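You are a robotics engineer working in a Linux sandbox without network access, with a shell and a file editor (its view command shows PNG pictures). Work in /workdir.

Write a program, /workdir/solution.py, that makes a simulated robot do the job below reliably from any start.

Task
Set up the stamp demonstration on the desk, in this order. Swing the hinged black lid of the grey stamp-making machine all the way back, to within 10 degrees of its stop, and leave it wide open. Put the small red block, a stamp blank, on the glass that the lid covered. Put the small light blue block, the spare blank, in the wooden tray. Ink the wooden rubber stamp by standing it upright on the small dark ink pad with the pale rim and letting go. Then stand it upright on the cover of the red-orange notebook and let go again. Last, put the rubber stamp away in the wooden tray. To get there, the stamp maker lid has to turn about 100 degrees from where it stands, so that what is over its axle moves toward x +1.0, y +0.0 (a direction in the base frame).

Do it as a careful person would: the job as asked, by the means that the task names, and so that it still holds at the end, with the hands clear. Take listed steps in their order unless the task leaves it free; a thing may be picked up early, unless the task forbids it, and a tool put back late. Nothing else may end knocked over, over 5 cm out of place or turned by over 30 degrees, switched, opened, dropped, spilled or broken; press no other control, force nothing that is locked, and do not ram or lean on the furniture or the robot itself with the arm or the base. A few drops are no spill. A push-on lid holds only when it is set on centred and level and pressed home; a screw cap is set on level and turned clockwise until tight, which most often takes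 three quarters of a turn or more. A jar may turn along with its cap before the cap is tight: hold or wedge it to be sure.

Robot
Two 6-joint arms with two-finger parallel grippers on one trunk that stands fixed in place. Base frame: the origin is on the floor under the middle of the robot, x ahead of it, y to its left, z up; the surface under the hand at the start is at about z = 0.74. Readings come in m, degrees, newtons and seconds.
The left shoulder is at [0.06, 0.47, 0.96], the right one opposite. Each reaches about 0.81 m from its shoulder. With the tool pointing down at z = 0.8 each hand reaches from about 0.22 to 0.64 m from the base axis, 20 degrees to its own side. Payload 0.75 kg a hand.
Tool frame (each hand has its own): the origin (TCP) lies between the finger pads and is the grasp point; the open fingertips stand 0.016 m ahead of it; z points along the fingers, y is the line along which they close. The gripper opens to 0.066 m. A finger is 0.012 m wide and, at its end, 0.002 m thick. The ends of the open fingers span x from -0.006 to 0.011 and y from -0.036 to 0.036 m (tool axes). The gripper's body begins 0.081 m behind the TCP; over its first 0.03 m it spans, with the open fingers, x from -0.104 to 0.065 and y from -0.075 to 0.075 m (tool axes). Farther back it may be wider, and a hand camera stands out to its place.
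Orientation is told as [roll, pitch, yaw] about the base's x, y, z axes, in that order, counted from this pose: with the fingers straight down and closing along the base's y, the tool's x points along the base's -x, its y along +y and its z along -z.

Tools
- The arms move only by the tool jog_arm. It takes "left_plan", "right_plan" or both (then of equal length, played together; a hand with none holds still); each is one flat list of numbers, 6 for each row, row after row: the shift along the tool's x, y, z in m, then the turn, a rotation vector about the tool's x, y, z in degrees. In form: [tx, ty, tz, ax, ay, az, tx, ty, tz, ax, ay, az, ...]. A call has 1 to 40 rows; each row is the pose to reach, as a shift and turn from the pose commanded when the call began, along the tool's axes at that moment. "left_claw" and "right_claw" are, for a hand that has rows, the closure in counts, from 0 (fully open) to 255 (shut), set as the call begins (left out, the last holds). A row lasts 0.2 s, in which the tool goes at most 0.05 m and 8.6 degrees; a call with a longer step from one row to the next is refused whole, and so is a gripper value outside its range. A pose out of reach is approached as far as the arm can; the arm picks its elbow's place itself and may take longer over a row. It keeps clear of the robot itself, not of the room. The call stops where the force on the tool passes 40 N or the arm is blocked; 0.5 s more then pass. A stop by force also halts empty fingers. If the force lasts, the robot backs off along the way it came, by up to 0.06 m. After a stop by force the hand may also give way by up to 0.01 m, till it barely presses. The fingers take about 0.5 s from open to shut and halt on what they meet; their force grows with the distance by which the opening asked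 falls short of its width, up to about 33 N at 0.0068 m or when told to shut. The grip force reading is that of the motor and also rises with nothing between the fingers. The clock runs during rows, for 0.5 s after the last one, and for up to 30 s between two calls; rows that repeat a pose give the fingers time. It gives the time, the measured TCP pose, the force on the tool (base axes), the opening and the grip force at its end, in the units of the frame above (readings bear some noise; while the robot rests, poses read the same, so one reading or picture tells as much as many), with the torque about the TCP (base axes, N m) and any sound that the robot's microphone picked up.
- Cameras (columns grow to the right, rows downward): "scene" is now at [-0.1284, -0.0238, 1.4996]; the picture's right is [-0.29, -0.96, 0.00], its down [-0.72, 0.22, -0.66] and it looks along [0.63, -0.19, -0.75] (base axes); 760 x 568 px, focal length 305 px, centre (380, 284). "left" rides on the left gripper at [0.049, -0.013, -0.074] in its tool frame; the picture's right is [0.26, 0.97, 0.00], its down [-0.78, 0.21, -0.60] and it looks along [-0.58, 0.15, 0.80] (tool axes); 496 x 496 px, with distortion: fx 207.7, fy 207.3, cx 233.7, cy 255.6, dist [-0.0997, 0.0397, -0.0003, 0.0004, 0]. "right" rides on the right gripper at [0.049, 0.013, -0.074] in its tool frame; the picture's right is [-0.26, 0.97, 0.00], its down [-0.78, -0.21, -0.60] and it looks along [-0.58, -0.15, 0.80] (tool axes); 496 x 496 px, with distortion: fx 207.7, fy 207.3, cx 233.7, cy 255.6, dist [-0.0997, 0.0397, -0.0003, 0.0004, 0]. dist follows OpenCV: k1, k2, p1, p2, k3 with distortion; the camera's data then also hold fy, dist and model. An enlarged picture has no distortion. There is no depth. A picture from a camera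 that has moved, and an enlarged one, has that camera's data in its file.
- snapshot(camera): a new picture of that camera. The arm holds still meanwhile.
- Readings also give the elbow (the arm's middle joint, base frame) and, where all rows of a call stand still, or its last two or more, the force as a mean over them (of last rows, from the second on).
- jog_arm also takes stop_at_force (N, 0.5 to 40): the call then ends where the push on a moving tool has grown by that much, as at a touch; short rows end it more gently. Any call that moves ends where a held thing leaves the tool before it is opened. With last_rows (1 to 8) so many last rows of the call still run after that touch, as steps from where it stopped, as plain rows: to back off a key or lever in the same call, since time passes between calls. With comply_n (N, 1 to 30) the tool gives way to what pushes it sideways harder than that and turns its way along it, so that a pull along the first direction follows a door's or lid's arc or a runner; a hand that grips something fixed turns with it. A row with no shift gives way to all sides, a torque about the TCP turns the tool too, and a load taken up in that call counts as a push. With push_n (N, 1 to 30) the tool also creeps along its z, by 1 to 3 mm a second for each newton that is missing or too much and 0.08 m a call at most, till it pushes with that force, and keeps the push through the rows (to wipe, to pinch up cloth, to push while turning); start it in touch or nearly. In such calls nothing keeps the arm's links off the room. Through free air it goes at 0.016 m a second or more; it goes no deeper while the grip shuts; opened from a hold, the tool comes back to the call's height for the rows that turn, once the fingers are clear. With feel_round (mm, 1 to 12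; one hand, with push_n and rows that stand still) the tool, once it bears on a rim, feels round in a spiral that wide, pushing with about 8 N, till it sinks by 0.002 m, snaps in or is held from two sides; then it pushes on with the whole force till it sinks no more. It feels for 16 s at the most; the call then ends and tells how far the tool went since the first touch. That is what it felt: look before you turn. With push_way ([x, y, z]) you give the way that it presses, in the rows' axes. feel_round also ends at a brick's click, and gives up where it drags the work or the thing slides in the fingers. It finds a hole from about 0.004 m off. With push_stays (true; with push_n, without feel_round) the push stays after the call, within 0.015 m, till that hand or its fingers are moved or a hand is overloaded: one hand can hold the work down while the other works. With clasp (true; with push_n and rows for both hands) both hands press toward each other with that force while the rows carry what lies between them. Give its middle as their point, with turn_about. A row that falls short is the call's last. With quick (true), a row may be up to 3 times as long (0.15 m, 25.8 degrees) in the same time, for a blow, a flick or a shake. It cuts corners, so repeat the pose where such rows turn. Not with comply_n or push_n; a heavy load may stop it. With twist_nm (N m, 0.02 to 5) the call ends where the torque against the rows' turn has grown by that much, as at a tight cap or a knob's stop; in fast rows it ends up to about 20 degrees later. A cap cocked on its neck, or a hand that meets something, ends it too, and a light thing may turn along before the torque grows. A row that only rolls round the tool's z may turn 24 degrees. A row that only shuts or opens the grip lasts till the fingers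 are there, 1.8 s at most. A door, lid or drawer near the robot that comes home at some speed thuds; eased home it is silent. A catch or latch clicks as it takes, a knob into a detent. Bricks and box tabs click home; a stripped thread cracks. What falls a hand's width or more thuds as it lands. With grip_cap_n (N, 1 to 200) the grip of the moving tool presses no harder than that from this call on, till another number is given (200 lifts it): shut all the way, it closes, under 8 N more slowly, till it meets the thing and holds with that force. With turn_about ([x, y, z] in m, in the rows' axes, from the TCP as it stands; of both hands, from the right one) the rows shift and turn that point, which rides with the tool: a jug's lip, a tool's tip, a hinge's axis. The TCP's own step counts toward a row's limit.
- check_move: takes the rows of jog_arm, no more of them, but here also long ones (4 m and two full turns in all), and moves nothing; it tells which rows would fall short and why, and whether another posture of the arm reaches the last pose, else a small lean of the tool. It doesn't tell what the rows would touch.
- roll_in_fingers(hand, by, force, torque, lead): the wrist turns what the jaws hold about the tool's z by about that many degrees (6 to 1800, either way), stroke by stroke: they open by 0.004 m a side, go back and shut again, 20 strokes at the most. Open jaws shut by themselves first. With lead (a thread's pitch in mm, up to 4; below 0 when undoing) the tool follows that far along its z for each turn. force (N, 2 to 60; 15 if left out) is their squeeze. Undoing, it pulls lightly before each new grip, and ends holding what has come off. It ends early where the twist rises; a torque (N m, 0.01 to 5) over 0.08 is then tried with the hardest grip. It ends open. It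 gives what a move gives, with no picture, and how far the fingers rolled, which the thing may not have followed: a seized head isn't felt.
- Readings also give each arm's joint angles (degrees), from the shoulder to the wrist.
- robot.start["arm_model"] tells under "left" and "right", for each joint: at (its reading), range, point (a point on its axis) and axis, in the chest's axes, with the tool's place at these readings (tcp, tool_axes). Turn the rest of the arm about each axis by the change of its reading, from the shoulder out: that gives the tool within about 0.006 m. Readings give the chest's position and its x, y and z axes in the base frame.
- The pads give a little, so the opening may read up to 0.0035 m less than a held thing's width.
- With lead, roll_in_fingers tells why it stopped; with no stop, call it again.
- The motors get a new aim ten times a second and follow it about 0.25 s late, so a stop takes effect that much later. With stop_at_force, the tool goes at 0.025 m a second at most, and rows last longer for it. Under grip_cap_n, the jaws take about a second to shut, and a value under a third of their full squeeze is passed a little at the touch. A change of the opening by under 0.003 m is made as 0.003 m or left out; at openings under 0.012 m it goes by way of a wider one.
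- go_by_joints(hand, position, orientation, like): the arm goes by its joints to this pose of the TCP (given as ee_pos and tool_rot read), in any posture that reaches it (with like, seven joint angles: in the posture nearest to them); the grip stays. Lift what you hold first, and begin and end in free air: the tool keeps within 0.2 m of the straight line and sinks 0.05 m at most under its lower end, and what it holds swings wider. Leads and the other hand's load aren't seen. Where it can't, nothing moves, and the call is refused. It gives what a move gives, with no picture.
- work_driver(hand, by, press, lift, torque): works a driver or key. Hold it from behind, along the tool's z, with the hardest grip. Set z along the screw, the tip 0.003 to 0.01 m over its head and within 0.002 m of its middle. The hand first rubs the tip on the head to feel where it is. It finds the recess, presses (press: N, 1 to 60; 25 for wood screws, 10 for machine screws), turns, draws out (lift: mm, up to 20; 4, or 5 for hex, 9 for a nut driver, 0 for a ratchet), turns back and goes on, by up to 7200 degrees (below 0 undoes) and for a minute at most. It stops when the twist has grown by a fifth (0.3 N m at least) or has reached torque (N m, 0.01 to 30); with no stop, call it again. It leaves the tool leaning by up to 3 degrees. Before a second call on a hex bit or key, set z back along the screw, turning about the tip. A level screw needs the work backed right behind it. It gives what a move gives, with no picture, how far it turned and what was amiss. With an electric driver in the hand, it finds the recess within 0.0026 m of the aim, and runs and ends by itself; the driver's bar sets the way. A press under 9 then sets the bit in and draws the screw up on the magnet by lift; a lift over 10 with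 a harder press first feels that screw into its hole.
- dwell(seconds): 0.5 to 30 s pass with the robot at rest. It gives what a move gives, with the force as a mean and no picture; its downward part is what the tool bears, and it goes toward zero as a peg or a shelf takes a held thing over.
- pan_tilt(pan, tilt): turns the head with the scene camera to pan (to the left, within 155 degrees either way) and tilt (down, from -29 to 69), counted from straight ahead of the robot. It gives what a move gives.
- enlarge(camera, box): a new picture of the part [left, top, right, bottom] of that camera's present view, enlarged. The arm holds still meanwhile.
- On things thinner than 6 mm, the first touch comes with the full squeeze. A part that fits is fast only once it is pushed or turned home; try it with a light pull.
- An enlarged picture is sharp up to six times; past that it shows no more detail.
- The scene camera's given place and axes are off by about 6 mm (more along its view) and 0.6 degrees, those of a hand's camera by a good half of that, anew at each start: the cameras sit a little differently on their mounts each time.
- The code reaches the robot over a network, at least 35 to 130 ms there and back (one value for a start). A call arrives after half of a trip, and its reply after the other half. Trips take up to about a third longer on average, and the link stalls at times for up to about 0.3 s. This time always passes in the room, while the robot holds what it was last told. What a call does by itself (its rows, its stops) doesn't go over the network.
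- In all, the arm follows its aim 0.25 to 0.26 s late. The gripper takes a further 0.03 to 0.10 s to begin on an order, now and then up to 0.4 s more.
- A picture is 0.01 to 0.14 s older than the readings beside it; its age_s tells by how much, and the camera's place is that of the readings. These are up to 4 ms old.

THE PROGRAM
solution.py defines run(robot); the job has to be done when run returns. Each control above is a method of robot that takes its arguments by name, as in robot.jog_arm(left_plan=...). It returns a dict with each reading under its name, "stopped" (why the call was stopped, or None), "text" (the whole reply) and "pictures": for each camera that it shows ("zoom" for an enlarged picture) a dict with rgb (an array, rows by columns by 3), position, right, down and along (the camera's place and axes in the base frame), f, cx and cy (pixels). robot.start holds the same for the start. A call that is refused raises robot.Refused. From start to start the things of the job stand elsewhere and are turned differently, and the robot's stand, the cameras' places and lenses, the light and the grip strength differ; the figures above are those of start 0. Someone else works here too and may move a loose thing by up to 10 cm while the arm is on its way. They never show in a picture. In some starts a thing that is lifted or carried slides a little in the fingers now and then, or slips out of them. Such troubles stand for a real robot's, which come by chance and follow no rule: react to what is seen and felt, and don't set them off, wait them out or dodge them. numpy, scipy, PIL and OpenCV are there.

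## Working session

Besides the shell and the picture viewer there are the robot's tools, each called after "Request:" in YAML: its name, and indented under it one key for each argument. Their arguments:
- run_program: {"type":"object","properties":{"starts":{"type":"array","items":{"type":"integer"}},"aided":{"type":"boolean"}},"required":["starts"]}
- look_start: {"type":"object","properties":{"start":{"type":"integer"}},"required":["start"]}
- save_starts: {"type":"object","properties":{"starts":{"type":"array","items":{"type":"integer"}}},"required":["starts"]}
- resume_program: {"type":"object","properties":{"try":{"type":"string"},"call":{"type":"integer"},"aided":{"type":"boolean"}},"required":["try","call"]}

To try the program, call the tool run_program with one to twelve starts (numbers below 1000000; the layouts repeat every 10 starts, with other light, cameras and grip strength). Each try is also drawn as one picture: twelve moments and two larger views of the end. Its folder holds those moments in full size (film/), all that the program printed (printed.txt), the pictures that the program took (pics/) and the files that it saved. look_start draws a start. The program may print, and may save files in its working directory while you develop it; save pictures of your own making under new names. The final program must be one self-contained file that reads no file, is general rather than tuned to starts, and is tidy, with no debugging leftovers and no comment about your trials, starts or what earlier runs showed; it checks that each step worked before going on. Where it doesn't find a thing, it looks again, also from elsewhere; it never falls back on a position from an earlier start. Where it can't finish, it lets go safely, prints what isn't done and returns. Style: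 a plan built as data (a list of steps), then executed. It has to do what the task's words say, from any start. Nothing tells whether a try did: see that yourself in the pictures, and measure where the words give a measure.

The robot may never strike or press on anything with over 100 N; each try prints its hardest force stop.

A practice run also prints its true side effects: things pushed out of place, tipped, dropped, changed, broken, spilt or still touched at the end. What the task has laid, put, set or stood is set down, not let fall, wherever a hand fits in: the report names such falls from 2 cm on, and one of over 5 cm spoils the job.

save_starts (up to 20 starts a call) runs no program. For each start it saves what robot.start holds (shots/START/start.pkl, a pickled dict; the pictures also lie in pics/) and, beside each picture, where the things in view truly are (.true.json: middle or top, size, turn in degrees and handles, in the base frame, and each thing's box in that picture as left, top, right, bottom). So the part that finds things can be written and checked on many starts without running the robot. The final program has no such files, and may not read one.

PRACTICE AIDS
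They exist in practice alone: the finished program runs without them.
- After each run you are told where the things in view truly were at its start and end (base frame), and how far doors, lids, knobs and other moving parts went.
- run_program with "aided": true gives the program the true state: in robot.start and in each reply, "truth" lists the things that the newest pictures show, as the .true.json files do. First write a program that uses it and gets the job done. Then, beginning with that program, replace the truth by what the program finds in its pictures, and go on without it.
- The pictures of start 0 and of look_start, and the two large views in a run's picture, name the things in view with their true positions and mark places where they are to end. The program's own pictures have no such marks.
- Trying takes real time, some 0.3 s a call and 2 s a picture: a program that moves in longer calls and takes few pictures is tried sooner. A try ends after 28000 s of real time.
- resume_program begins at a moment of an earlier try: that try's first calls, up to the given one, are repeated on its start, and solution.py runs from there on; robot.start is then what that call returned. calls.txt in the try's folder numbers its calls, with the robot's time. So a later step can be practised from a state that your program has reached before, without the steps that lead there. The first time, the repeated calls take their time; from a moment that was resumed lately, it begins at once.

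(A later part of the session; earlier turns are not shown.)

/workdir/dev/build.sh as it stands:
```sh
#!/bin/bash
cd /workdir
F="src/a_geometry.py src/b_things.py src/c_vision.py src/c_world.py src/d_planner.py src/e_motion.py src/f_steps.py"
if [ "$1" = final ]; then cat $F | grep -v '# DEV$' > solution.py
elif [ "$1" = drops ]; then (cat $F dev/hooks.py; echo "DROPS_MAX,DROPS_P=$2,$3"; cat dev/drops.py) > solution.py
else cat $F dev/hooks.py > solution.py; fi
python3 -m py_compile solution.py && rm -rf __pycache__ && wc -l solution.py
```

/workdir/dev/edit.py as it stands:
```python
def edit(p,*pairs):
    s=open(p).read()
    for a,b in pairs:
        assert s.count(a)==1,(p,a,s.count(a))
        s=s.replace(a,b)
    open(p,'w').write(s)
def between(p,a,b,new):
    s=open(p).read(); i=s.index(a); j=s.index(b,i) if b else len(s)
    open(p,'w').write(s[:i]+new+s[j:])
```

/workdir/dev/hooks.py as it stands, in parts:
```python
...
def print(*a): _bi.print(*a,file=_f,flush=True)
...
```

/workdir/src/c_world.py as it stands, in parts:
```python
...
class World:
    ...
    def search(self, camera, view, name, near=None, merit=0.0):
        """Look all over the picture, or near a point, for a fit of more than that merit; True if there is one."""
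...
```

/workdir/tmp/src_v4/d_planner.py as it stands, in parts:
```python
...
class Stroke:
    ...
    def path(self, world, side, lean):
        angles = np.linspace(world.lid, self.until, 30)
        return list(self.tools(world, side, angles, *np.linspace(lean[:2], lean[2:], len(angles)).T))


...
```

```bash
cd /workdir; grep -n "RELEASE" runs/026_start461/log.txt; n=$(grep -n "RELEASE rubber" runs/026_start461/log.txt | sed -n 2p | cut -d: -f1); sed -n "$((n-48)),$((n+10))p" runs/026_start461/log.txt | grep -v "notebook: \|tray: \| blank: " | cut -c1-190
```

```text
88:RELEASE red bl h-0/-0 t2
139:RELEASE blue b h0/2 t1
193:RELEASE blue b h-1/0 t1
251:RELEASE rubber h0/-1 t1
324:RELEASE rubber h2/-12 t0
392:RELEASE rubber h1/1 t1
473:RELEASE rubber h0/-2 t1
  [73] left ('rubber stamp',) 0.1s stam:0.81/0.6/1 red :0.89/0.5/1 rubb:0.87/1.0/1
         rubber stamp: true [0.307, 0.053, 0.777] yaw -59.0 tilt 0 foot 0.74 err [ 1.4 -2.9  0.3] -1 tilt~1
      l t=296.2 n=4 p=[0.308 0.049 0.821] lag=[ 0.4 -4.3  7.2] 0.9 gap=0.0657 q=[-60.  36.  83.   0.  60. -30.] 
  [74] left ('rubber stamp',) 0.1s stam:0.81/0.5/1 rubb:0.91/1.0/0
         rubber stamp: true [0.307, 0.053, 0.777] yaw -59.0 tilt 0 foot 0.74 err [ 1.4 -2.7  0.2] -1 tilt~1
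      l t=297.6 n=3 p=[0.309 0.052 0.798] lag=[ 1.1 -3.6  6.7] 0.9 gap=0.0657 q=[-60.  38.  85.   1.  57. -30.] 
  [75] left ('rubber stamp',) 0.1s stam:1.00/0.3/2 rubb:0.87/1.0/0
         rubber stamp: true [0.307, 0.053, 0.777] yaw -59.0 tilt 0 foot 0.74 err [ 1.6 -2.5 -0. ] -1 tilt~1
      l t=299.1 n=2 p=[0.309 0.053 0.796] lag=[ 1.5 -2.8  5.8] 0.9 gap=0.0236 q=[-59.  38.  85.   1.  56. -30.] 
  [76] left ('rubber stamp',) 0.1s note:0.65/0.3/0 rubb:0.92/0.6/1
         rubber stamp: true [0.306, 0.053, 0.777] yaw -59.0 tilt 1 foot 0.74 err [ 1.7 -2.8  0.3] -2 tilt~2
      l t=301.3 n=7 p=[0.309 0.055 0.831] lag=[ -2.    4.9 -16.3] 2.1 gap=0.0236 q=[-59.  35.  83.   1.  62. -30.] 
  [77] left ('rubber stamp',) 0.1s note:0.75/0.4/0 rubb:0.83/0.6/0
         rubber stamp: true [0.305, 0.056, 0.812] yaw -59.0 tilt 1 foot 0.775 err [ 2.  -3.1  0.6] -1 tilt~2
   way rubber stamp direct 0.261442104995774 left [0]
      l t=305.0 n=14 p=[0.239 0.228 0.862] lag=[-1.2 -0.8 -3.5] 0.5 gap=0.0236 q=[-53.   2. 128.  -1.  49. -67.] 
  [78] left ('rubber stamp', 'ink pad') 0.2s rubb:0.94/0.6/0 ink :0.94/0.6/2/c0.73
         rubber stamp: true [0.234, 0.228, 0.846] yaw -13.0 tilt 1 foot 0.808 err [ 4.4 -2.9 -0.7] -2 tilt~0
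         ink pad: true [0.235, 0.229, 0.747] yaw -15.0 tilt 0 foot 0.74 err [ 4.8 -1.2 -1.6] -1 tilt~1
      l t=306.8 n=5 p=[0.241 0.23  0.841] lag=[ 1.2 -3.9  5.5] 1.4 gap=0.0236 q=[-52.   6. 129.  -1.  46. -66.] 
  [79] left ('rubber stamp', 'ink pad') 0.1s rubb:0.94/0.6/0 ink :0.98/0.6/0/c0.82
         rubber stamp: true [0.236, 0.23, 0.822] yaw -14.0 tilt 1 foot 0.784 err [ 4.9 -3.1  0.5] -2 tilt~1
         ink pad: true [0.235, 0.229, 0.747] yaw -15.0 tilt 0 foot 0.74 err [ 5.  -1.1 -2. ] -1 tilt~1
      l t=308.2 n=3 p=[0.242 0.23  0.825] lag=[ 3.3 -4.   5.5] 1.0 gap=0.0236 q=[-52.   9. 129.  -1.  43. -66.] 
  [80] left ('rubber stamp', 'ink pad') 0.1s rubb:0.91/0.6/0 ink :0.98/0.6/0/c0.83
         rubber stamp: true [0.237, 0.23, 0.805] yaw -14.0 tilt 2 foot 0.767 err [ 4.7 -3.2  0.7] -1 tilt~1
         ink pad: true [0.235, 0.229, 0.747] yaw -15.0 tilt 0 foot 0.74 err [ 5.2 -1.1 -2. ] -1 tilt~1
      l t=309.4 n=2 p=[0.241 0.23  0.813] lag=[ 3.4 -4.1  5.6] 1.2 gap=0.0236 q=[-53.  10. 130.  -1.  40. -66.] 
      l t=310.4 n=2 p=[0.24  0.228 0.811] lag=[ 3.  -5.4  8. ] 1.4 gap=0.0236 q=[-53.  10. 130.  -1.  39. -66.] 
      down 1.6 left 2.7
      l t=311.4 n=2 p=[0.241 0.227 0.811] lag=[ 3.9 -6.8 11.3] 2.0 gap=0.0236 q=[-53.  11. 131.  -1.  39. -66.] 
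      down 0.5 left 2.2
      l t=312.4 n=2 p=[0.242 0.226 0.808] lag=[ 4.7 -7.5 12.7] 2.2 gap=0.0232 q=[-53.  11. 131.  -1.  38. -66.] 
      down 2.4 left -0.3
      l t=313.4 n=2 p=[0.242 0.226 0.805] lag=[ 5.7 -8.3 13.3] 2.4 gap=0.0226 q=[-53.  12. 131.  -1.  37. -67.] 
      down 3.2 left -3.5
      l t=314.4 n=2 p=[0.242 0.226 0.798] lag=[ 5.5 -7.5  9.9] 2.1 gap=0.0192 q=[-53.  13. 131.  -0.  36. -67.] 
      down 7.3 left -10.7
      l t=315.4 n=2 p=[0.242 0.227 0.797] lag=[ 5.8 -7.3 12.6] 2.1 gap=0.0186 q=[-53.  13. 131.  -1.  36. -67.] 
      down 1.2 left -11.9
  [81] left ('rubber stamp',) 0.1s rubb:- ink :0.99/0.6/1/c0.84
         rubber stamp: true [0.236, 0.226, 0.792] yaw -12.0 tilt 0 foot 0.755 err [  5.9  -1.7 -14.3] -4 tilt~0
         ink pad: true [0.235, 0.228, 0.747] yaw -15.0 tilt 0 foot 0.74 err [ 5.4 -0.4 -2. ] -1 tilt~1
  [82] scene ('rubber stamp',) 0.1s tray:0.91/0.3/0 ink :0.87/0.4/1/c0.82
         rubber stamp: true [0.236, 0.226, 0.792] yaw -12.0 tilt 0 foot 0.755 err [  6.1  -2.7 -14.4] -4 tilt~0
         ink pad: true [0.235, 0.227, 0.747] yaw -15.0 tilt 0 foot 0.74 err [ 5.6 -0.5 -2. ] -0 tilt~1
RELEASE rubber h2/-12 t0
      l t=317.4 n=4 p=[0.243 0.223 0.797] lag=[  6.7 -11.3  13.3] 3.0 gap=0.0654 q=[-53.  13. 131.  -1.  35. -67.] 
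      l t=320.4 n=12 p=[0.24  0.228 0.871] lag=[-3.   1.6 -5.5] 1.3 gap=0.066 q=[-53.   2. 127.  -1.  52. -67.] 
  [83] left ('rubber stamp',) 1.2s rubb:0.96/1.0/23 rubb~:0.98/1.0/2 ink :0.36/0.6/18/c0.27 ink ~:0.93/0.6/1/c0.72 ink *:-
         rubber stamp: true [0.23, 0.246, 0.792] yaw -12.0 tilt 0 foot 0.755 err [ 5.4 -2.5 -2. ] -2 tilt~0
         ink pad: true [0.231, 0.243, 0.747] yaw -15.0 tilt 0 foot 0.74 err [ 4.8 -1.9 -2.6] -1 tilt~1
  [84] scene ('ink pad', 'rubber stamp') 1.3s tray:0.94/0.3/1 rubb:0.96/0.6/2 ink :0.97/0.3/0/c0.91 ink *:-
         rubber stamp: true [0.23, 0.246, 0.792] yaw -12.0 tilt 0 foot 0.755 err [ 6.  -1.5 -1.9] -2 tilt~1
         ink pad: true [0.231, 0.243, 0.747] yaw -15.0 tilt 0 foot 0.74 err [ 5.4 -0.9 -2.8] -1 tilt~1
done: put the rubber stamp on the ink pad
```

```bash
cd /workdir; cat src/e_motion.py
```

```text
# ----------------------------------------------------------------------------- moving

# When a joint turns back, its aim has to cross this band before friction lets it follow.
FRICTION_BAND = np.array([0.3, 1.8, 0.5, 0.3, 0.45, 0.5])


class Arm:
    """One arm.  It takes true tool poses and leads the joints' aims by what they lag."""

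    def __init__(self, robot, world, side):
        self.robot, self.world, self.side = robot, world, side
        self.commanded = world.read_tool(side)
        self.heading = np.zeros(6)

    @property
    def tool(self):
        return self.world.tool(self.side)

    @property
    def gap(self):
        return self.world.readings[f"{self.side}_finger_gap"]

    def play(self, rows, **options):
        """Command these poses, a row each; False if the arm was stopped or fell short."""
        for first in range(0, len(rows), 40):
            part = rows[first:first + 40]
            steps = np.array([step_between(self.commanded, pose) for pose in part])
            plan = np.c_[steps[:, :3], np.degrees(steps[:, 3:])].ravel().tolist()
            lead = invert(self.world.read_tool(self.side)) @ self.commanded
            reply = self.robot.jog_arm(**{f"{self.side}_plan": plan}, **options)
            self.world.readings, self.commanded = reply, part[-1]
            self.trace(reply, part)  # DEV
            fell_short = "out of reach" in reply["text"]
            if reply["stopped"]:
                self.commanded, self.heading = self.world.read_tool(self.side), np.zeros(6)
            elif fell_short:
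                self.commanded = self.world.read_tool(self.side) @ lead
            held = self.world.held_by(self.side)
            if held and self.gap < 0.008:
                self.world.lose(held)
                raise Trouble(f"the {held} slipped out of the fingers")
            if reply["stopped"] or fell_short:
                return False
        return True

    def aims(self, path):
        """The poses to command so that the joints go along a path of readings."""
        now, aim = joints_for(self.side, np.array([self.world.read_tool(self.side), self.commanded]))
        bias, aims = aim - now - self.heading * FRICTION_BAND / 2, []
        for step, joints in zip(np.diff(np.vstack([now, path]), axis=0), path):
            self.heading = np.clip(self.heading + step / 0.2, -1, 1)
            bias = bias * np.exp(-np.abs(step).max() / 40)
            aims.append(joints + bias + self.heading * FRICTION_BAND / 2)
        aims = np.array(aims)
        aims[:, 2] = np.maximum(aims[:, 2], ELBOW_KINK + 3)
        return list(links(self.side, aims)[1])

    def follow(self, tools, pace=0.012):
        """Go through the true tool poses, with rows at most pace apart."""
        rows, last = [], self.commanded
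        aims = self.aims(self.world.read_joints_for(self.side, np.array(tools)))
        for aim, beyond in zip(aims, aims[1:] + [None]):
            if beyond is None or len(line(last, beyond, pace)) > 1:
                rows += line(last, aim, pace)
                last = aim
        return self.play(rows + [last])

    def travel(self, goal, pace=0.035):
        """Go round whatever is in the way to a tool pose in free air."""
        held = self.world.held_by(self.side)
        load = None
        if held:
            balls = THINGS[held].balls
            load = np.c_[carry(self.world.poses[held], balls[:, :3]), balls[:, 3]]
        solids = [DESK_SOLID, ROBOT_BOARD] + self.world.solids(held)
        start, end = joints_for(self.side, np.array([self.tool, goal]))
        path = route(self.side, start, end, self.gap, solids, load)
        if not self.follow(links(self.side, path)[1], pace):
            raise Trouble(f"the {self.side} arm was stopped on its way")

    def reach(self, goal, tries=1):
        """Go straight to a near tool pose, and again for what the soft joints leave."""
        for _ in range(1 + tries):
            if distance(self.tool, goal) > 0.0025 and not self.follow(line(self.tool, goal, 0.003)):
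                return False
        return distance(self.tool, goal) < 0.012

    def slide(self, vector):
        """Go straight by that much, or as far as the arm reaches."""
        tools = np.array(line(self.tool, moved(self.tool, vector), 0.003))
        within = np.logical_and.accumulate(joints_for(self.side, tools)[:, 2] > ELBOW_KINK + 7)
        if within.any():
            self.follow(tools[within])

    def touch_down(self, level):
        """Lower the hand, to about that level, until what it holds stands and stops it."""
        stalls = 0
        for _ in range(7):
            before = self.tool[2, 3]
            self.slide(-0.004 * UP)
            after = self.tool[2, 3]
            print("      down", round((before - after) * 1000, 1), "left", round((after - level) * 1000, 1))  # DEV
            stalls = stalls + 1 if before - after < 0.0016 else 0
            if stalls == 3 or stalls and after < level + 0.002 * stalls:
                return

    def open_to(self, opening, rows=2, **options):
        claw = int(round(255 * np.clip(1 - opening / FULL_GAP, 0, 1)))
        self.play([self.commanded] * rows, **{f"{self.side}_claw": claw}, **options)

    def park(self):
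        """Wait high up and to the side, out of the other arm's way and the head's view."""
        rest = moved(SHOULDERS[self.side], (0.26, 0, 0.14)) @ POINTING_DOWN
        if distance(self.tool, rest) > 0.1:
            self.travel(rest)
```

```bash
cd /workdir; cat > dev/downs.py <<'EOF'
import glob,re,collections,numpy as np
R=[]
for f in sorted(glob.glob('runs/*/log.txt')):
    if f<'runs/013': continue
    seq=[];gap=None;g0=None
    for ln in open(f):
        m=re.search(r' t=\S+ n=.*lag=\[(.*?)\].* gap=(\S+)',ln)
        if m:
            if not seq: g0=gap
            gap=float(m[2]); lag=m[1]
        m=re.match(r'\s+down (\S+) left (\S+)',ln)
        if m: seq.append((float(m[1]),float(m[2]),round((gap-g0)*1000,1)))
        m=re.match(r'RELEASE (.*) h(\S+)/(\S+) t(\d+)',ln)
        if m and seq: R.append((f[5:-8],m[1],float(m[2]),float(m[3]),int(m[4]),seq)); seq=[]
        if ln.startswith('put '): seq=[]
print(len(R),collections.Counter(len(r[5]) for r in R))
print('true h',sorted(collections.Counter(r[2] for r in R).items()))
for r in R:
    if r[5][-1][1]<-3.5 or r[2]>=4 or abs(r[5][-1][2])>0.6: print(r[0][4:],r[1],'h',r[2],'est',r[3],'t',r[4],' '.join(f'{a}/{b}'+(f'({c})' if abs(c)>0.15 else '') for a,b,c in r[5]))
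EOF
python3 dev/downs.py
```

```text
400 Counter({2: 271, 3: 61, 1: 56, 4: 8, 5: 2, 7: 1, 6: 1})
true h [(-21.0, 1), (-4.0, 1), (-3.0, 1), (-1.0, 36), (-0.0, 225), (1.0, 69), (2.0, 34), (3.0, 17), (4.0, 11), (5.0, 4), (7.0, 1)]
start417 red bl h 4.0 est 3.0 t 3 0.3/3.2 0.9/2.3
start417 rubber h 4.0 est 2.0 t 1 0.2/2.4 0.4/2.0
start423 rubber h 5.0 est -1.0 t 3 3.0/0.5 1.0/-0.5
start427 rubber h 4.0 est 3.0 t 2 0.4/2.6 0.2/2.4
start430 rubber h 4.0 est 3.0 t 0 1.0/3.6 0.6/3.0
start433 rubber h 7.0 est 4.0 t 0 0.2/5.0 0.4/4.6 0.6/4.0
start434 rubber h 4.0 est 2.0 t 0 1.5/2.5 0.6/1.9
start436 rubber h -4.0 est 18.0 t 94 2.4/2.3 0.3/2.0 2.4/-0.4(-0.7) 0.2/-0.6(-0.7)
start437 rubber h 4.0 est 3.0 t 2 0.3/3.4 0.2/3.2
start440 rubber h 4.0 est 2.0 t 0 0.7/2.3 0.1/2.1
start447 rubber h 4.0 est 3.0 t 1 0.7/3.8 1.5/2.3
start450 rubber h 4.0 est 3.0 t 1 1.2/2.7 0.1/2.6
start453 rubber h 4.0 est 2.0 t 3 2.6/2.2 -0.0/2.2 0.1/2.1
start457 rubber h 5.0 est 4.0 t 2 1.5/3.8 0.5/3.3
start467 rubber h 5.0 est 4.0 t 1 4.3/4.4 2.8/1.6 0.3/1.3
start461 rubber h 2.0 est -12.0 t 0 1.6/2.7 0.5/2.2 2.4/-0.3(-0.4) 3.2/-3.5(-1.0) 7.3/-10.7(-4.4) 1.2/-11.9(-5.0)
start463 rubber h 4.0 est -1.0 t 3 4.6/-0.2 0.7/-0.9
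start477 blue b h 0.0 est -4.0 t 0 3.9/0.2 3.6/-3.4 0.2/-3.6
start477 rubber h 5.0 est 3.0 t 2 0.2/3.9 0.3/3.6
```

```bash
cd /workdir; python3 - <<'EOF'
import sys,re; sys.path.insert(0,'dev')
from edit import *
edit('src/e_motion.py',
('''        """Lower the hand, to about that level, until what it holds stands and stops it."""
        stalls = 0
''','''        """Lower the hand, to about that level, until what it holds stops it or gives in the fingers."""
        stalls, gap = 0, self.gap
'''),
('''            if stalls == 3 or stalls and after < level + 0.002 * stalls:
                return
''','''            enough = level + (0.002 * stalls if stalls else -0.003)
            if stalls == 3 or after < enough or self.gap < gap - 0.0003:
                return
'''))
EOF
python3 - <<'EOF'
import re
s=open('/workdir/dev/downs.py').read().replace("if r[5][-1][1]<-3.5 or r[2]>=4 or abs(r[5][-1][2])>0.6","if any(c<-0.25 for a,b,c in r[5])")
import os; os.chdir('/workdir'); exec(s)
EOF
dev/build.sh
```

```text
400 Counter({2: 271, 3: 61, 1: 56, 4: 8, 5: 2, 7: 1, 6: 1})
true h [(-21.0, 1), (-4.0, 1), (-3.0, 1), (-1.0, 36), (-0.0, 225), (1.0, 69), (2.0, 34), (3.0, 17), (4.0, 11), (5.0, 4), (7.0, 1)]
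start422 blue b h 0.0 est 1.0 t 3 0.1/3.3 1.8/1.5(-0.3) 0.4/1.1(-0.3)
start428 red bl h -0.0 est -1.0 t 2 2.7/0.2 1.1/-0.9(-0.3)
start428 rubber h 2.0 est -1.0 t 0 4.7/2.2 1.8/0.3 1.6/-1.3(-0.3) -0.1/-1.2(-0.3)
start429 red bl h -0.0 est -2.0 t 0 3.1/-2.7(-0.3) 0.1/-2.8(-0.3)
start436 rubber h -4.0 est 18.0 t 94 2.4/2.3 0.3/2.0 2.4/-0.4(-0.7) 0.2/-0.6(-0.7)
start441 rubber h 1.0 est 0.0 t 1 2.9/1.0 0.4/0.7(-0.3)
start444 rubber h 1.0 est 3.0 t 3 1.1/2.9 0.8/2.1(-0.3)
start459 blue b h 0.0 est 2.0 t 1 2.4/2.6 0.1/2.5 0.2/2.3(-0.3)
start460 rubber h 1.0 est 2.0 t 2 1.5/2.3 0.6/1.8(-0.4)
start461 rubber h 2.0 est -12.0 t 0 1.6/2.7 0.5/2.2 2.4/-0.3(-0.4) 3.2/-3.5(-1.0) 7.3/-10.7(-4.4) 1.2/-11.9(-5.0)
start476 rubber h 0.0 est -0.0 t 0 1.8/0.2 0.4/-0.2(-0.3)
1970 solution.py
```

Request:
run_program:
  starts: [470,471,472,473,474,478,479,480,481,482,483,485]
  aided: true

```text
start 470: the program ran to its end; ended at 347 s after 235 calls; force stops 0; side effects: none; picture: runs/027_start470/film.png
truly, at the start (base frame, m): stamp maker lid middle [0.571, -0.13, 0.872], turned to -0.0 degrees (shut 0.0, open 100.0); self-inking stamp blank middle [0.465, -0.306, 0.759], turned 7.0 degrees; self-inking stamp blank middle [0.641, -0.313, 0.759], turned 49.0 degrees; finished work tray middle [0.531, 0.137, 0.752], turned -152.0 degrees; rubber stamp middle [0.375, -0.398, 0.777], turned -167.0 degrees; ink pad middle [0.31, -0.011, 0.747], turned 114.0 degrees; pocket notebook middle [0.276, -0.224, 0.744], turned -179.0 degrees; flash key of the stamp maker middle [0.48, -0.218, 0.835], slid to -0.0 (shut 0.0, open 0.004)
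truly, at the end (base frame, m): stamp maker lid middle [0.656, -0.13, 0.983], turned to 96.8 degrees (shut 0.0, open 100.0); self-inking stamp blank middle [0.58, -0.13, 0.851], turned -180.0 degrees; stamp maker glass top [0.58, -0.13, 0.832], turned -90.0 degrees; self-inking stamp blank middle [0.498, 0.117, 0.764], turned 117.0 degrees; finished work tray middle [0.533, 0.135, 0.752], turned -152.0 degrees; rubber stamp middle [0.57, 0.153, 0.782], turned -161.0 degrees; ink pad middle [0.31, -0.011, 0.747], turned 115.0 degrees; pocket notebook middle [0.276, -0.223, 0.744], turned -179.0 degrees; order clipboard middle [0.39, 0.39, 0.744], turned -90.0 degrees; flash key of the stamp maker middle [0.48, -0.218, 0.835], slid to -0.0 (shut 0.0, open 0.004); invitation sample album middle [0.402, 0.765, 0.762], turned -98.0 degrees
truly, parts that move: stamp maker lid turns from 0 (shut) to 100 (open) degrees: -0 at the start, -0 to 96.8 on the way, 96.8 at the end; flash key of the stamp maker slides from 0 (shut) to 4 (open) mm: -0 at the start, -0 to -0 on the way, -0 at the end; stamp maker power switch turns from -25 (shut) to 25 (open) degrees: -25 at the start, -25 to -25 on the way, -25 at the end
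looks 108 real 631s
red bl h-0/-1 t4 blue b h0/-3 t0 blue b h-0/0 t1 rubber h4/2 t0 rubber h2/-0 t0 rubber h0/-1 t3
put the red blank on the glass: the red blank has been moved
put the rubber stamp on the notebook: the blue blank has been moved

start 471: the program ran to its end; ended at 392 s after 251 calls; force stops 0; side effects: none; picture: runs/027_start471/film.png
truly, at the start (base frame, m): stamp maker lid middle [0.521, -0.08, 0.872], turned to -0.0 degrees (shut 0.0, open 100.0); self-inking stamp blank middle [0.387, -0.251, 0.759], turned 168.0 degrees; self-inking stamp blank middle [0.562, -0.242, 0.759], turned -77.0 degrees; finished work tray middle [0.537, 0.138, 0.752], turned 175.0 degrees; rubber stamp middle [0.304, -0.282, 0.777], turned -23.0 degrees; ink pad middle [0.235, 0.229, 0.747], turned -15.0 degrees; pocket notebook middle [0.301, -0.114, 0.744], turned -31.0 degrees; flash key of the stamp maker middle [0.43, -0.168, 0.835], slid to -0.0 (shut 0.0, open 0.004); stamp maker power switch middle [0.54, 0.012, 0.85], turned to -25.0 degrees (shut -25.0, open 25.0)
truly, at the end (base frame, m): stamp maker lid middle [0.605, -0.08, 0.983], turned to 96.0 degrees (shut 0.0, open 100.0); self-inking stamp blank middle [0.53, -0.08, 0.851], turned -2.0 degrees; stamp maker glass top [0.53, -0.08, 0.832], turned -90.0 degrees; self-inking stamp blank middle [0.5, 0.139, 0.764], turned -95.0 degrees; finished work tray middle [0.539, 0.137, 0.752], turned 175.0 degrees; rubber stamp middle [0.58, 0.134, 0.782], turned 4.0 degrees; ink pad middle [0.235, 0.228, 0.747], turned -15.0 degrees; pocket notebook middle [0.301, -0.114, 0.744], turned -31.0 degrees; order clipboard middle [0.34, 0.44, 0.744], turned -90.0 degrees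; flash key of the stamp maker middle [0.43, -0.168, 0.835], slid to -0.0 (shut 0.0, open 0.004)
truly, parts that move: stamp maker lid turns from 0 (shut) to 100 (open) degrees: -0 at the start, -0 to 96 on the way, 96 at the end; flash key of the stamp maker slides from 0 (shut) to 4 (open) mm: -0 at the start, -0 to -0 on the way, -0 at the end; stamp maker power switch turns from -25 (shut) to 25 (open) degrees: -25 at the start, -25 to -25 on the way, -25 at the end
looks 116 real 728s
red bl h-0/0 t3 blue b h0/0 t1 blue b h-1/1 t1 rubber h1/-0 t1 rubber h-0/6 t3 rubber h1/-1 t0 rubber h1/-1 t2

start 472: the program ran to its end; ended at 347 s after 229 calls; force stops 0; side effects: none; picture: runs/027_start472/film.png
truly, at the start (base frame, m): stamp maker lid middle [0.571, -0.08, 0.872], turned to -0.0 degrees (shut 0.0, open 100.0); self-inking stamp blank middle [0.597, -0.251, 0.759], turned 104.0 degrees; self-inking stamp blank middle [0.702, -0.328, 0.759], turned -106.0 degrees; finished work tray middle [0.521, 0.149, 0.752], turned 34.0 degrees; rubber stamp middle [0.42, -0.266, 0.777], turned 179.0 degrees; ink pad middle [0.352, 0.031, 0.747], turned -73.0 degrees; pocket notebook middle [0.265, -0.134, 0.744], turned 44.0 degrees; flash key of the stamp maker middle [0.48, -0.168, 0.835], slid to -0.0 (shut 0.0, open 0.004); order clipboard middle [0.39, 0.44, 0.744], turned -90.0 degrees
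truly, at the end (base frame, m): stamp maker lid middle [0.659, -0.08, 0.983], turned to 98.7 degrees (shut 0.0, open 100.0); self-inking stamp blank middle [0.578, -0.077, 0.851], turned 0.0 degrees; stamp maker glass top [0.58, -0.08, 0.832], turned -90.0 degrees; self-inking stamp blank middle [0.489, 0.127, 0.764], turned -56.0 degrees; finished work tray middle [0.523, 0.148, 0.752], turned 34.0 degrees; rubber stamp middle [0.557, 0.17, 0.782], turned 23.0 degrees; ink pad middle [0.352, 0.031, 0.747], turned -73.0 degrees; pocket notebook middle [0.265, -0.134, 0.744], turned 44.0 degrees; order clipboard middle [0.39, 0.44, 0.744], turned -90.0 degrees; flash key of the stamp maker middle [0.48, -0.168, 0.835], slid to -0.0 (shut 0.0, open 0.004)
truly, parts that move: stamp maker lid turns from 0 (shut) to 100 (open) degrees: -0 at the start, -0 to 98.7 on the way, 98.7 at the end; flash key of the stamp maker slides from 0 (shut) to 4 (open) mm: -0 at the start, -0 to -0 on the way, -0 at the end; stamp maker power switch turns from -25 (shut) to 25 (open) degrees: -25 at the start, -25 to -25 on the way, -25 at the end
looks 103 real 592s
red bl h-0/0 t2 blue b h0/3 t3 blue b h-1/-0 t2 rubber h3/1 t1 rubber h2/1 t0 rubber h-0/-0 t3

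start 473: the program ran to its end; ended at 394 s after 225 calls; force stops 0; side effects: none; picture: runs/027_start473/film.png
truly, at the start (base frame, m): stamp maker lid middle [0.521, -0.08, 0.872], turned to -0.0 degrees (shut 0.0, open 100.0); self-inking stamp blank middle [0.46, -0.319, 0.759], turned 108.0 degrees; self-inking stamp blank middle [0.617, -0.315, 0.759], turned 7.0 degrees; finished work tray middle [0.56, 0.21, 0.752], turned 93.0 degrees; rubber stamp middle [0.387, -0.354, 0.777], turned -127.0 degrees; ink pad middle [0.219, 0.068, 0.747], turned 103.0 degrees; pocket notebook middle [0.227, -0.146, 0.744], turned -19.0 degrees; flash key of the stamp maker middle [0.43, -0.168, 0.835], slid to -0.0 (shut 0.0, open 0.004); order clipboard middle [0.34, 0.44, 0.744], turned -90.0 degrees
truly, at the end (base frame, m): stamp maker lid middle [0.606, -0.08, 0.983], turned to 96.7 degrees (shut 0.0, open 100.0); self-inking stamp blank middle [0.532, -0.081, 0.851], turned 180.0 degrees; stamp maker glass top [0.53, -0.08, 0.832], turned -90.0 degrees; self-inking stamp blank middle [0.562, 0.25, 0.764], turned -176.0 degrees; finished work tray middle [0.562, 0.21, 0.752], turned 93.0 degrees; rubber stamp middle [0.565, 0.168, 0.782], turned 92.0 degrees; ink pad middle [0.219, 0.068, 0.747], turned 103.0 degrees; pocket notebook middle [0.227, -0.146, 0.744], turned -19.0 degrees; order clipboard middle [0.34, 0.44, 0.744], turned -90.0 degrees; flash key of the stamp maker middle [0.43, -0.168, 0.835], slid to -0.0 (shut 0.0, open 0.004); stamp offer sign middle [0.76, 0.402, 1.05], turned -78.0 degrees
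truly, parts that move: stamp maker lid turns from 0 (shut) to 100 (open) degrees: -0 at the start, -0 to 96.7 on the way, 96.7 at the end; flash key of the stamp maker slides from 0 (shut) to 4 (open) mm: -0 at the start, -0 to -0 on the way, -0 at the end; stamp maker power switch turns from -25 (shut) to 25 (open) degrees: -25 at the start, -25 to -25 on the way, -25 at the end
looks 102 real 679s
red bl h-0/-1 t1 blue b h0/1 t1 blue b h1/4 t2 rubber h3/-1 t3 rubber h2/2 t0 rubber h-0/0 t1

start 474: the program ran to its end; ended at 329 s after 227 calls; force stops 0; side effects: none; picture: runs/027_start474/film.png
truly, at the start (base frame, m): stamp maker lid middle [0.571, -0.13, 0.872], turned to -0.0 degrees (shut 0.0, open 100.0); self-inking stamp blank middle [0.518, -0.432, 0.759], turned 162.0 degrees; self-inking stamp blank middle [0.651, -0.359, 0.759], turned 82.0 degrees; finished work tray middle [0.567, 0.144, 0.752], turned 7.0 degrees; rubber stamp middle [0.423, -0.454, 0.777], turned -162.0 degrees; ink pad middle [0.343, -0.048, 0.747], turned -136.0 degrees; pocket notebook middle [0.287, -0.187, 0.744], turned 115.0 degrees; flash key of the stamp maker middle [0.48, -0.218, 0.835], slid to -0.0 (shut 0.0, open 0.004); order clipboard middle [0.39, 0.39, 0.744], turned -90.0 degrees
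truly, at the end (base frame, m): stamp maker lid middle [0.657, -0.13, 0.983], turned to 97.6 degrees (shut 0.0, open 100.0); self-inking stamp blank middle [0.583, -0.128, 0.851], turned 0.0 degrees; stamp maker glass top [0.58, -0.13, 0.832], turned -90.0 degrees; self-inking stamp blank middle [0.531, 0.137, 0.764], turned 98.0 degrees; finished work tray middle [0.568, 0.143, 0.752], turned 7.0 degrees; rubber stamp middle [0.605, 0.151, 0.782], turned -162.0 degrees; ink pad middle [0.344, -0.047, 0.747], turned -136.0 degrees; pocket notebook middle [0.288, -0.186, 0.744], turned 115.0 degrees; order clipboard middle [0.39, 0.39, 0.744], turned -90.0 degrees; flash key of the stamp maker middle [0.48, -0.218, 0.835], slid to -0.0 (shut 0.0, open 0.004); invitation sample album middle [0.402, 0.765, 0.762], turned -98.0 degrees
truly, parts that move: stamp maker lid turns from 0 (shut) to 100 (open) degrees: -0 at the start, -0 to 97.6 on the way, 97.6 at the end; flash key of the stamp maker slides from 0 (shut) to 4 (open) mm: -0 at the start, -0 to -0 on the way, -0 at the end; stamp maker power switch turns from -25 (shut) to 25 (open) degrees: -25 at the start, -25 to -25 on the way, -25 at the end
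looks 105 real 575s
red bl h-0/-2 t3 blue b h0/-2 t0 blue b h-0/1 t3 rubber h2/3 t2 rubber h1/2 t2 rubber h0/-1 t5

start 478: the program ran to its end; ended at 337 s after 227 calls; force stops 0; side effects: none; picture: runs/027_start478/film.png
truly, at the start (base frame, m): stamp maker lid middle [0.571, -0.13, 0.872], turned to -0.0 degrees (shut 0.0, open 100.0); self-inking stamp blank middle [0.483, -0.287, 0.759], turned -41.0 degrees; self-inking stamp blank middle [0.622, -0.457, 0.759], turned 152.0 degrees; finished work tray middle [0.521, 0.121, 0.752], turned 176.0 degrees; rubber stamp middle [0.379, -0.344, 0.777], turned -115.0 degrees; ink pad middle [0.283, 0.08, 0.747], turned 150.0 degrees; pocket notebook middle [0.338, -0.175, 0.744], turned -84.0 degrees; flash key of the stamp maker middle [0.48, -0.218, 0.835], slid to -0.0 (shut 0.0, open 0.004); order clipboard middle [0.39, 0.39, 0.744], turned -90.0 degrees
truly, at the end (base frame, m): stamp maker lid middle [0.661, -0.13, 0.983], turned to 100.0 degrees (shut 0.0, open 100.0); self-inking stamp blank middle [0.581, -0.131, 0.851], turned 179.0 degrees; stamp maker glass top [0.58, -0.13, 0.832], turned -90.0 degrees; self-inking stamp blank middle [0.483, 0.122, 0.764], turned -93.0 degrees; finished work tray middle [0.522, 0.12, 0.752], turned 176.0 degrees; rubber stamp middle [0.561, 0.118, 0.782], turned -174.0 degrees; ink pad middle [0.283, 0.08, 0.747], turned 150.0 degrees; pocket notebook middle [0.337, -0.175, 0.744], turned -84.0 degrees; order clipboard middle [0.39, 0.39, 0.744], turned -90.0 degrees; flash key of the stamp maker middle [0.48, -0.218, 0.835], slid to -0.0 (shut 0.0, open 0.004); invitation sample album middle [0.402, 0.765, 0.762], turned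 -98.0 degrees
truly, parts that move: stamp maker lid turns from 0 (shut) to 100 (open) degrees: -0 at the start, -0 to 100 on the way, 100 at the end; flash key of the stamp maker slides from 0 (shut) to 4 (open) mm: -0 at the start, -0 to -0 on the way, -0 at the end; stamp maker power switch turns from -25 (shut) to 25 (open) degrees: -25 at the start, -25 to -25 on the way, -25 at the end
looks 104 real 562s
red bl h-0/-1 t1 blue b h0/1 t2 blue b h0/0 t1 rubber h2/1 t0 rubber h2/-1 t0 rubber h0/-1 t1

start 479: the program ran to its end; ended at 368 s after 232 calls; force stops 0; side effects: none; picture: runs/027_start479/film.png
truly, at the start (base frame, m): stamp maker lid middle [0.521, -0.08, 0.872], turned to -0.0 degrees (shut 0.0, open 100.0); self-inking stamp blank middle [0.481, -0.236, 0.759], turned -134.0 degrees; self-inking stamp blank middle [0.712, -0.305, 0.759], turned 70.0 degrees; finished work tray middle [0.513, 0.16, 0.752], turned 96.0 degrees; rubber stamp middle [0.399, -0.277, 0.777], turned -41.0 degrees; ink pad middle [0.322, 0.165, 0.747], turned 70.0 degrees; pocket notebook middle [0.285, -0.113, 0.744], turned -175.0 degrees; flash key of the stamp maker middle [0.43, -0.168, 0.835], slid to -0.0 (shut 0.0, open 0.004); order clipboard middle [0.34, 0.44, 0.744], turned -90.0 degrees
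truly, at the end (base frame, m): stamp maker lid middle [0.61, -0.08, 0.983], turned to 99.2 degrees (shut 0.0, open 100.0); self-inking stamp blank middle [0.536, -0.079, 0.851], turned -180.0 degrees; stamp maker glass top [0.53, -0.08, 0.832], turned -90.0 degrees; self-inking stamp blank middle [0.511, 0.198, 0.764], turned -173.0 degrees; finished work tray middle [0.515, 0.159, 0.752], turned 96.0 degrees; rubber stamp middle [0.523, 0.117, 0.782], turned -93.0 degrees; ink pad middle [0.322, 0.169, 0.747], turned 70.0 degrees; pocket notebook middle [0.285, -0.113, 0.744], turned -175.0 degrees; order clipboard middle [0.34, 0.44, 0.744], turned -90.0 degrees; flash key of the stamp maker middle [0.43, -0.168, 0.835], slid to -0.0 (shut 0.0, open 0.004); stamp offer sign middle [0.76, 0.402, 1.05], turned -78.0 degrees
truly, parts that move: stamp maker lid turns from 0 (shut) to 100 (open) degrees: -0 at the start, -0 to 99.2 on the way, 99.2 at the end; flash key of the stamp maker slides from 0 (shut) to 4 (open) mm: -0 at the start, -0 to -0 on the way, -0 at the end; stamp maker power switch turns from -25 (shut) to 25 (open) degrees: -25 at the start, -25 to -25 on the way, -25 at the end
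looks 106 real 665s
red bl h-0/-2 t1 blue b h0/1 t2 blue b h-1/1 t3 rubber h1/4 t1 rubber h2/2 t2 rubber h-1/-1 t1

start 480: the program ran to its end; ended at 325 s after 226 calls; force stops 0; side effects: none; picture: runs/027_start480/film.png
truly, at the start (base frame, m): stamp maker lid middle [0.571, -0.13, 0.872], turned to -0.0 degrees (shut 0.0, open 100.0); self-inking stamp blank middle [0.465, -0.306, 0.759], turned 7.0 degrees; self-inking stamp blank middle [0.641, -0.313, 0.759], turned 49.0 degrees; finished work tray middle [0.531, 0.137, 0.752], turned -152.0 degrees; rubber stamp middle [0.375, -0.398, 0.777], turned -167.0 degrees; ink pad middle [0.31, -0.011, 0.747], turned 114.0 degrees; pocket notebook middle [0.276, -0.224, 0.744], turned -179.0 degrees; flash key of the stamp maker middle [0.48, -0.218, 0.835], slid to -0.0 (shut 0.0, open 0.004); order clipboard middle [0.39, 0.39, 0.744], turned -90.0 degrees
truly, at the end (base frame, m): stamp maker lid middle [0.659, -0.13, 0.983], turned to 98.3 degrees (shut 0.0, open 100.0); self-inking stamp blank middle [0.578, -0.128, 0.851], turned 179.0 degrees; stamp maker glass top [0.58, -0.13, 0.832], turned -90.0 degrees; self-inking stamp blank middle [0.496, 0.12, 0.764], turned 117.0 degrees; finished work tray middle [0.532, 0.136, 0.752], turned -152.0 degrees; rubber stamp middle [0.567, 0.154, 0.782], turned -162.0 degrees; ink pad middle [0.309, -0.011, 0.747], turned 114.0 degrees; pocket notebook middle [0.276, -0.224, 0.744], turned -179.0 degrees; order clipboard middle [0.39, 0.39, 0.744], turned -90.0 degrees; flash key of the stamp maker middle [0.48, -0.218, 0.835], slid to -0.0 (shut 0.0, open 0.004); invitation sample album middle [0.402, 0.765, 0.762], turned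 -98.0 degrees
truly, parts that move: stamp maker lid turns from 0 (shut) to 100 (open) degrees: -0 at the start, -0 to 98.3 on the way, 98.3 at the end; flash key of the stamp maker slides from 0 (shut) to 4 (open) mm: -0 at the start, -0 to -0 on the way, -0 at the end; stamp maker power switch turns from -25 (shut) to 25 (open) degrees: -25 at the start, -25 to -25 on the way, -25 at the end
looks 104 real 549s
red bl h-0/1 t5 blue b h0/-2 t1 blue b h0/0 t1 rubber h4/2 t2 rubber h2/-2 t0 rubber h-0/-2 t3

start 481: the program ran to its end; ended at 365 s after 255 calls; force stops 0; side effects: none; picture: runs/027_start481/film.png
truly, at the start (base frame, m): stamp maker lid middle [0.521, -0.08, 0.872], turned to -0.0 degrees (shut 0.0, open 100.0); self-inking stamp blank middle [0.387, -0.251, 0.759], turned 169.0 degrees; self-inking stamp blank middle [0.562, -0.242, 0.759], turned -77.0 degrees; finished work tray middle [0.537, 0.138, 0.752], turned 176.0 degrees; rubber stamp middle [0.304, -0.282, 0.777], turned -23.0 degrees; ink pad middle [0.235, 0.229, 0.747], turned -15.0 degrees; pocket notebook middle [0.301, -0.114, 0.744], turned -31.0 degrees; flash key of the stamp maker middle [0.43, -0.168, 0.835], slid to -0.0 (shut 0.0, open 0.004); order clipboard middle [0.34, 0.44, 0.744], turned -90.0 degrees; stamp maker power switch middle [0.54, 0.012, 0.85], turned to -25.0 degrees (shut -25.0, open 25.0)
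truly, at the end (base frame, m): stamp maker lid middle [0.611, -0.08, 0.983], turned to 100.0 degrees (shut 0.0, open 100.0); self-inking stamp blank middle [0.534, -0.08, 0.851], turned -1.0 degrees; stamp maker glass top [0.53, -0.08, 0.832], turned -90.0 degrees; self-inking stamp blank middle [0.498, 0.139, 0.764], turned -95.0 degrees; finished work tray middle [0.537, 0.138, 0.752], turned 176.0 degrees; rubber stamp middle [0.58, 0.132, 0.782], turned 85.0 degrees; ink pad middle [0.236, 0.228, 0.747], turned -15.0 degrees; pocket notebook middle [0.301, -0.114, 0.744], turned -31.0 degrees; order clipboard middle [0.34, 0.44, 0.744], turned -90.0 degrees; flash key of the stamp maker middle [0.43, -0.168, 0.835], slid to -0.0 (shut 0.0, open 0.004)
truly, parts that move: stamp maker lid turns from 0 (shut) to 100 (open) degrees: -0 at the start, -0 to 100 on the way, 100 at the end; flash key of the stamp maker slides from 0 (shut) to 4 (open) mm: -0 at the start, -0 to -0 on the way, -0 at the end; stamp maker power switch turns from -25 (shut) to 25 (open) degrees: -25 at the start, -25 to -25 on the way, -25 at the end
looks 118 real 605s
red bl h-0/-2 t2 blue b h0/1 t2 blue b h-0/1 t1 rubber h0/-1 t0 rubber h1/1 t0 rubber h1/2 t0 rubber h-0/1 t3

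start 482: the program ran to its end; ended at 367 s after 237 calls; force stops 0; side effects: none; picture: runs/027_start482/film.png
truly, at the start (base frame, m): stamp maker lid middle [0.571, -0.08, 0.872], turned to -0.0 degrees (shut 0.0, open 100.0); self-inking stamp blank middle [0.597, -0.251, 0.759], turned 104.0 degrees; self-inking stamp blank middle [0.702, -0.328, 0.759], turned -106.0 degrees; finished work tray middle [0.521, 0.149, 0.752], turned 34.0 degrees; rubber stamp middle [0.42, -0.266, 0.777], turned 179.0 degrees; ink pad middle [0.352, 0.031, 0.747], turned -73.0 degrees; pocket notebook middle [0.265, -0.134, 0.744], turned 44.0 degrees; flash key of the stamp maker middle [0.48, -0.168, 0.835], slid to -0.0 (shut 0.0, open 0.004); order clipboard middle [0.39, 0.44, 0.744], turned -90.0 degrees
truly, at the end (base frame, m): stamp maker lid middle [0.658, -0.08, 0.983], turned to 98.0 degrees (shut 0.0, open 100.0); self-inking stamp blank middle [0.583, -0.076, 0.851], turned 0.0 degrees; stamp maker glass top [0.58, -0.08, 0.832], turned -90.0 degrees; self-inking stamp blank middle [0.489, 0.124, 0.764], turned -57.0 degrees; finished work tray middle [0.523, 0.148, 0.752], turned 33.0 degrees; rubber stamp middle [0.555, 0.172, 0.782], turned -156.0 degrees; ink pad middle [0.353, 0.034, 0.747], turned -74.0 degrees; pocket notebook middle [0.265, -0.134, 0.744], turned 43.0 degrees; order clipboard middle [0.39, 0.44, 0.744], turned -90.0 degrees; flash key of the stamp maker middle [0.48, -0.168, 0.835], slid to -0.0 (shut 0.0, open 0.004)
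truly, parts that move: stamp maker lid turns from 0 (shut) to 100 (open) degrees: -0 at the start, -0 to 98 on the way, 98 at the end; flash key of the stamp maker slides from 0 (shut) to 4 (open) mm: -0 at the start, -0 to -0 on the way, -0 at the end; stamp maker power switch turns from -25 (shut) to 25 (open) degrees: -25 at the start, -25 to -25 on the way, -25 at the end
looks 105 real 650s
red bl h-0/-1 t3 blue b h0/2 t3 blue b h-1/-0 t1 rubber h2/3 t1 rubber h1/1 t0 rubber h0/1 t3

start 483: the program ran to its end; ended at 398 s after 229 calls; force stops 0; side effects: none; picture: runs/027_start483/film.png
truly, at the start (base frame, m): stamp maker lid middle [0.521, -0.08, 0.872], turned to -0.0 degrees (shut 0.0, open 100.0); self-inking stamp blank middle [0.46, -0.319, 0.759], turned 108.0 degrees; self-inking stamp blank middle [0.617, -0.315, 0.759], turned 7.0 degrees; finished work tray middle [0.56, 0.21, 0.752], turned 93.0 degrees; rubber stamp middle [0.387, -0.354, 0.777], turned -127.0 degrees; ink pad middle [0.219, 0.068, 0.747], turned 103.0 degrees; pocket notebook middle [0.227, -0.146, 0.744], turned -19.0 degrees; flash key of the stamp maker middle [0.43, -0.168, 0.835], slid to -0.0 (shut 0.0, open 0.004); order clipboard middle [0.34, 0.44, 0.744], turned -90.0 degrees
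truly, at the end (base frame, m): stamp maker lid middle [0.608, -0.08, 0.983], turned to 97.7 degrees (shut 0.0, open 100.0); self-inking stamp blank middle [0.529, -0.079, 0.851], turned -180.0 degrees; stamp maker glass top [0.53, -0.08, 0.832], turned -90.0 degrees; self-inking stamp blank middle [0.56, 0.249, 0.764], turned -177.0 degrees; finished work tray middle [0.561, 0.209, 0.752], turned 93.0 degrees; rubber stamp middle [0.565, 0.171, 0.782], turned 93.0 degrees; ink pad middle [0.219, 0.07, 0.747], turned 103.0 degrees; pocket notebook middle [0.227, -0.145, 0.744], turned -19.0 degrees; order clipboard middle [0.34, 0.44, 0.744], turned -90.0 degrees; flash key of the stamp maker middle [0.43, -0.168, 0.835], slid to -0.0 (shut 0.0, open 0.004); stamp offer sign middle [0.76, 0.402, 1.05], turned -78.0 degrees
truly, parts that move: stamp maker lid turns from 0 (shut) to 100 (open) degrees: -0 at the start, -0 to 97.7 on the way, 97.7 at the end; flash key of the stamp maker slides from 0 (shut) to 4 (open) mm: -0 at the start, -0 to -0 on the way, -0 at the end; stamp maker power switch turns from -25 (shut) to 25 (open) degrees: -25 at the start, -25 to -25 on the way, -25 at the end
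looks 103 real 684s
red bl h-0/-1 t1 blue b h0/1 t0 blue b h0/1 t2 rubber h3/1 t3 rubber h1/-2 t3 rubber h1/-0 t1

start 485: the program ran to its end; ended at 427 s after 224 calls; force stops 0; side effects: none; picture: runs/027_start485/film.png
truly, at the start (base frame, m): stamp maker lid middle [0.571, -0.08, 0.872], turned to -0.0 degrees (shut 0.0, open 100.0); self-inking stamp blank middle [0.631, -0.289, 0.759], turned 171.0 degrees; self-inking stamp blank middle [0.673, -0.372, 0.759], turned -134.0 degrees; finished work tray middle [0.515, 0.129, 0.752], turned -163.0 degrees; rubber stamp middle [0.426, -0.341, 0.777], turned -152.0 degrees; ink pad middle [0.229, 0.086, 0.747], turned 102.0 degrees; pocket notebook middle [0.337, -0.094, 0.744], turned 132.0 degrees; flash key of the stamp maker middle [0.48, -0.168, 0.835], slid to -0.0 (shut 0.0, open 0.004); order clipboard middle [0.39, 0.44, 0.744], turned -90.0 degrees
truly, at the end (base frame, m): stamp maker lid middle [0.657, -0.08, 0.983], turned to 97.2 degrees (shut 0.0, open 100.0); self-inking stamp blank middle [0.581, -0.074, 0.851], turned -170.0 degrees; stamp maker glass top [0.58, -0.08, 0.832], turned -90.0 degrees; self-inking stamp blank middle [0.478, 0.115, 0.764], turned -72.0 degrees; finished work tray middle [0.516, 0.128, 0.752], turned -163.0 degrees; rubber stamp middle [0.552, 0.139, 0.782], turned -153.0 degrees; ink pad middle [0.229, 0.086, 0.747], turned 102.0 degrees; pocket notebook middle [0.338, -0.091, 0.744], turned 132.0 degrees; order clipboard middle [0.39, 0.44, 0.744], turned -90.0 degrees; flash key of the stamp maker middle [0.48, -0.168, 0.835], slid to -0.0 (shut 0.0, open 0.004)
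truly, parts that move: stamp maker lid turns from 0 (shut) to 100 (open) degrees: -0 at the start, -0 to 97.2 on the way, 97.2 at the end; flash key of the stamp maker slides from 0 (shut) to 4 (open) mm: -0 at the start, -0 to -0 on the way, -0 at the end; stamp maker power switch turns from -25 (shut) to 25 (open) degrees: -25 at the start, -25 to -25 on the way, -25 at the end
looks 102 real 696s
red bl h-0/0 t6 blue b h0/2 t0 blue b h0/1 t2 rubber h1/1 t3 rubber h1/1 t1 rubber h-0/1 t3
```

```bash
cd /workdir; n=$(grep -n "on the notebook: the blue" runs/027_start470/log.txt | cut -d: -f1); sed -n "$((n-60)),$((n+40))p" runs/027_start470/log.txt | grep "blue\|^put\|^done" | cut -c1-190; echo; grep -h "^put\|^swing\|^find\|^empty" runs/02[2-7]*/printed.txt | sort | uniq -c | sort -rn
```

```text
  [72] scene ('rubber stamp', 'ink pad') 0.2s note:1.00/0.7/1 tray:0.74/0.5/3 rubb:0.97/0.6/3 blue:0.62/1.0/0 ink :0.93/0.8/2/c0.87
done: put the rubber stamp on the ink pad
  [74] scene ('rubber stamp',) 0.2s note:1.00/0.7/0 tray:0.68/0.5/2 rubb:0.94/0.6/1 blue:0.62/1.0/0 ink :0.96/0.7/0/c0.92
  [82] right ('rubber stamp', 'notebook') 1.2s note:0.99/0.7/0 rubb:0.95/0.5/0 blue:0.75/0.4/0 blue~:0.99/0.4/4 blue*:- ink *:-
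         blue blank: true [0.497, 0.118, 0.764] yaw 117.0 tilt 0 foot 0.745 err [ -8.9 -15.3   0.2] 6 tilt~1
put the rubber stamp on the notebook: the blue blank has been moved
  [83] scene ('notebook',) 0.3s note:1.00/0.8/1 stam:0.98/0.2/1 rubb:0.83/0.5/1 ink :0.85/1.0/2/c0.81 blue*:-
  [84] right ('rubber stamp', 'notebook') 0.1s note:1.00/0.7/0 rubb:0.97/0.5/0 blue*:-
  [85] right ('rubber stamp', 'notebook') 0.1s note:1.00/0.7/0 rubb:0.94/0.6/0 blue*:-
  [86] right ('rubber stamp', 'notebook') 0.2s note:0.98/0.6/0 rubb:0.94/0.6/0 blue*:-
  [87] right ('rubber stamp',) 0.1s note:1.00/0.6/0 rubb:0.92/0.6/0 blue*:-
  [88] right ('rubber stamp',) 0.2s note:1.00/0.9/0 stam:0.75/0.3/1 rubb:0.94/1.0/1 blue:0.58/0.9/2 ink :0.66/0.6/1/c0.51 blue*:-
         blue blank: true [0.497, 0.118, 0.764] yaw 117.0 tilt 0 foot 0.745 err [-4.4 -9.5  0.1] 6 tilt~1
  [89] scene ('rubber stamp', 'notebook') 0.5s note:0.98/0.9/1 tray:0.99/0.2/1 stam:0.98/0.2/1 rubb:0.83/0.7/1 blue:- ink :0.84/1.0/1/c0.81 blue*:-
done: put the rubber stamp on the notebook
  [90] scene ('tray',) 0.8s tray:0.87/1.0/1 stam:0.92/0.5/0 red :0.92/0.4/0 blue:0.66/1.0/8 ink :0.77/0.5/0/c0.68 blue*:-

     10 put the blue blank in the tray: the blue blank has been moved
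      8 put the rubber stamp in the tray: the rubber stamp is not to be seen
      6 put the red blank on the glass: the red blank has been moved
      5 put the blue blank in the tray: the blue blank is no longer where it was
      3 put the blue blank in the tray: the fingers did not get a good hold of the blue blank
      2 put the rubber stamp in the tray: the rubber stamp is no longer where it was
      1 put the rubber stamp on the notebook: the blue blank has been moved
      1 put the rubber stamp in the tray: the hand met something on its way to the rubber stamp
      1 put the red blank on the glass: the red blank has slid in the fingers
      1 put the blue blank in the tray: the blue blank has slid in the fingers
```

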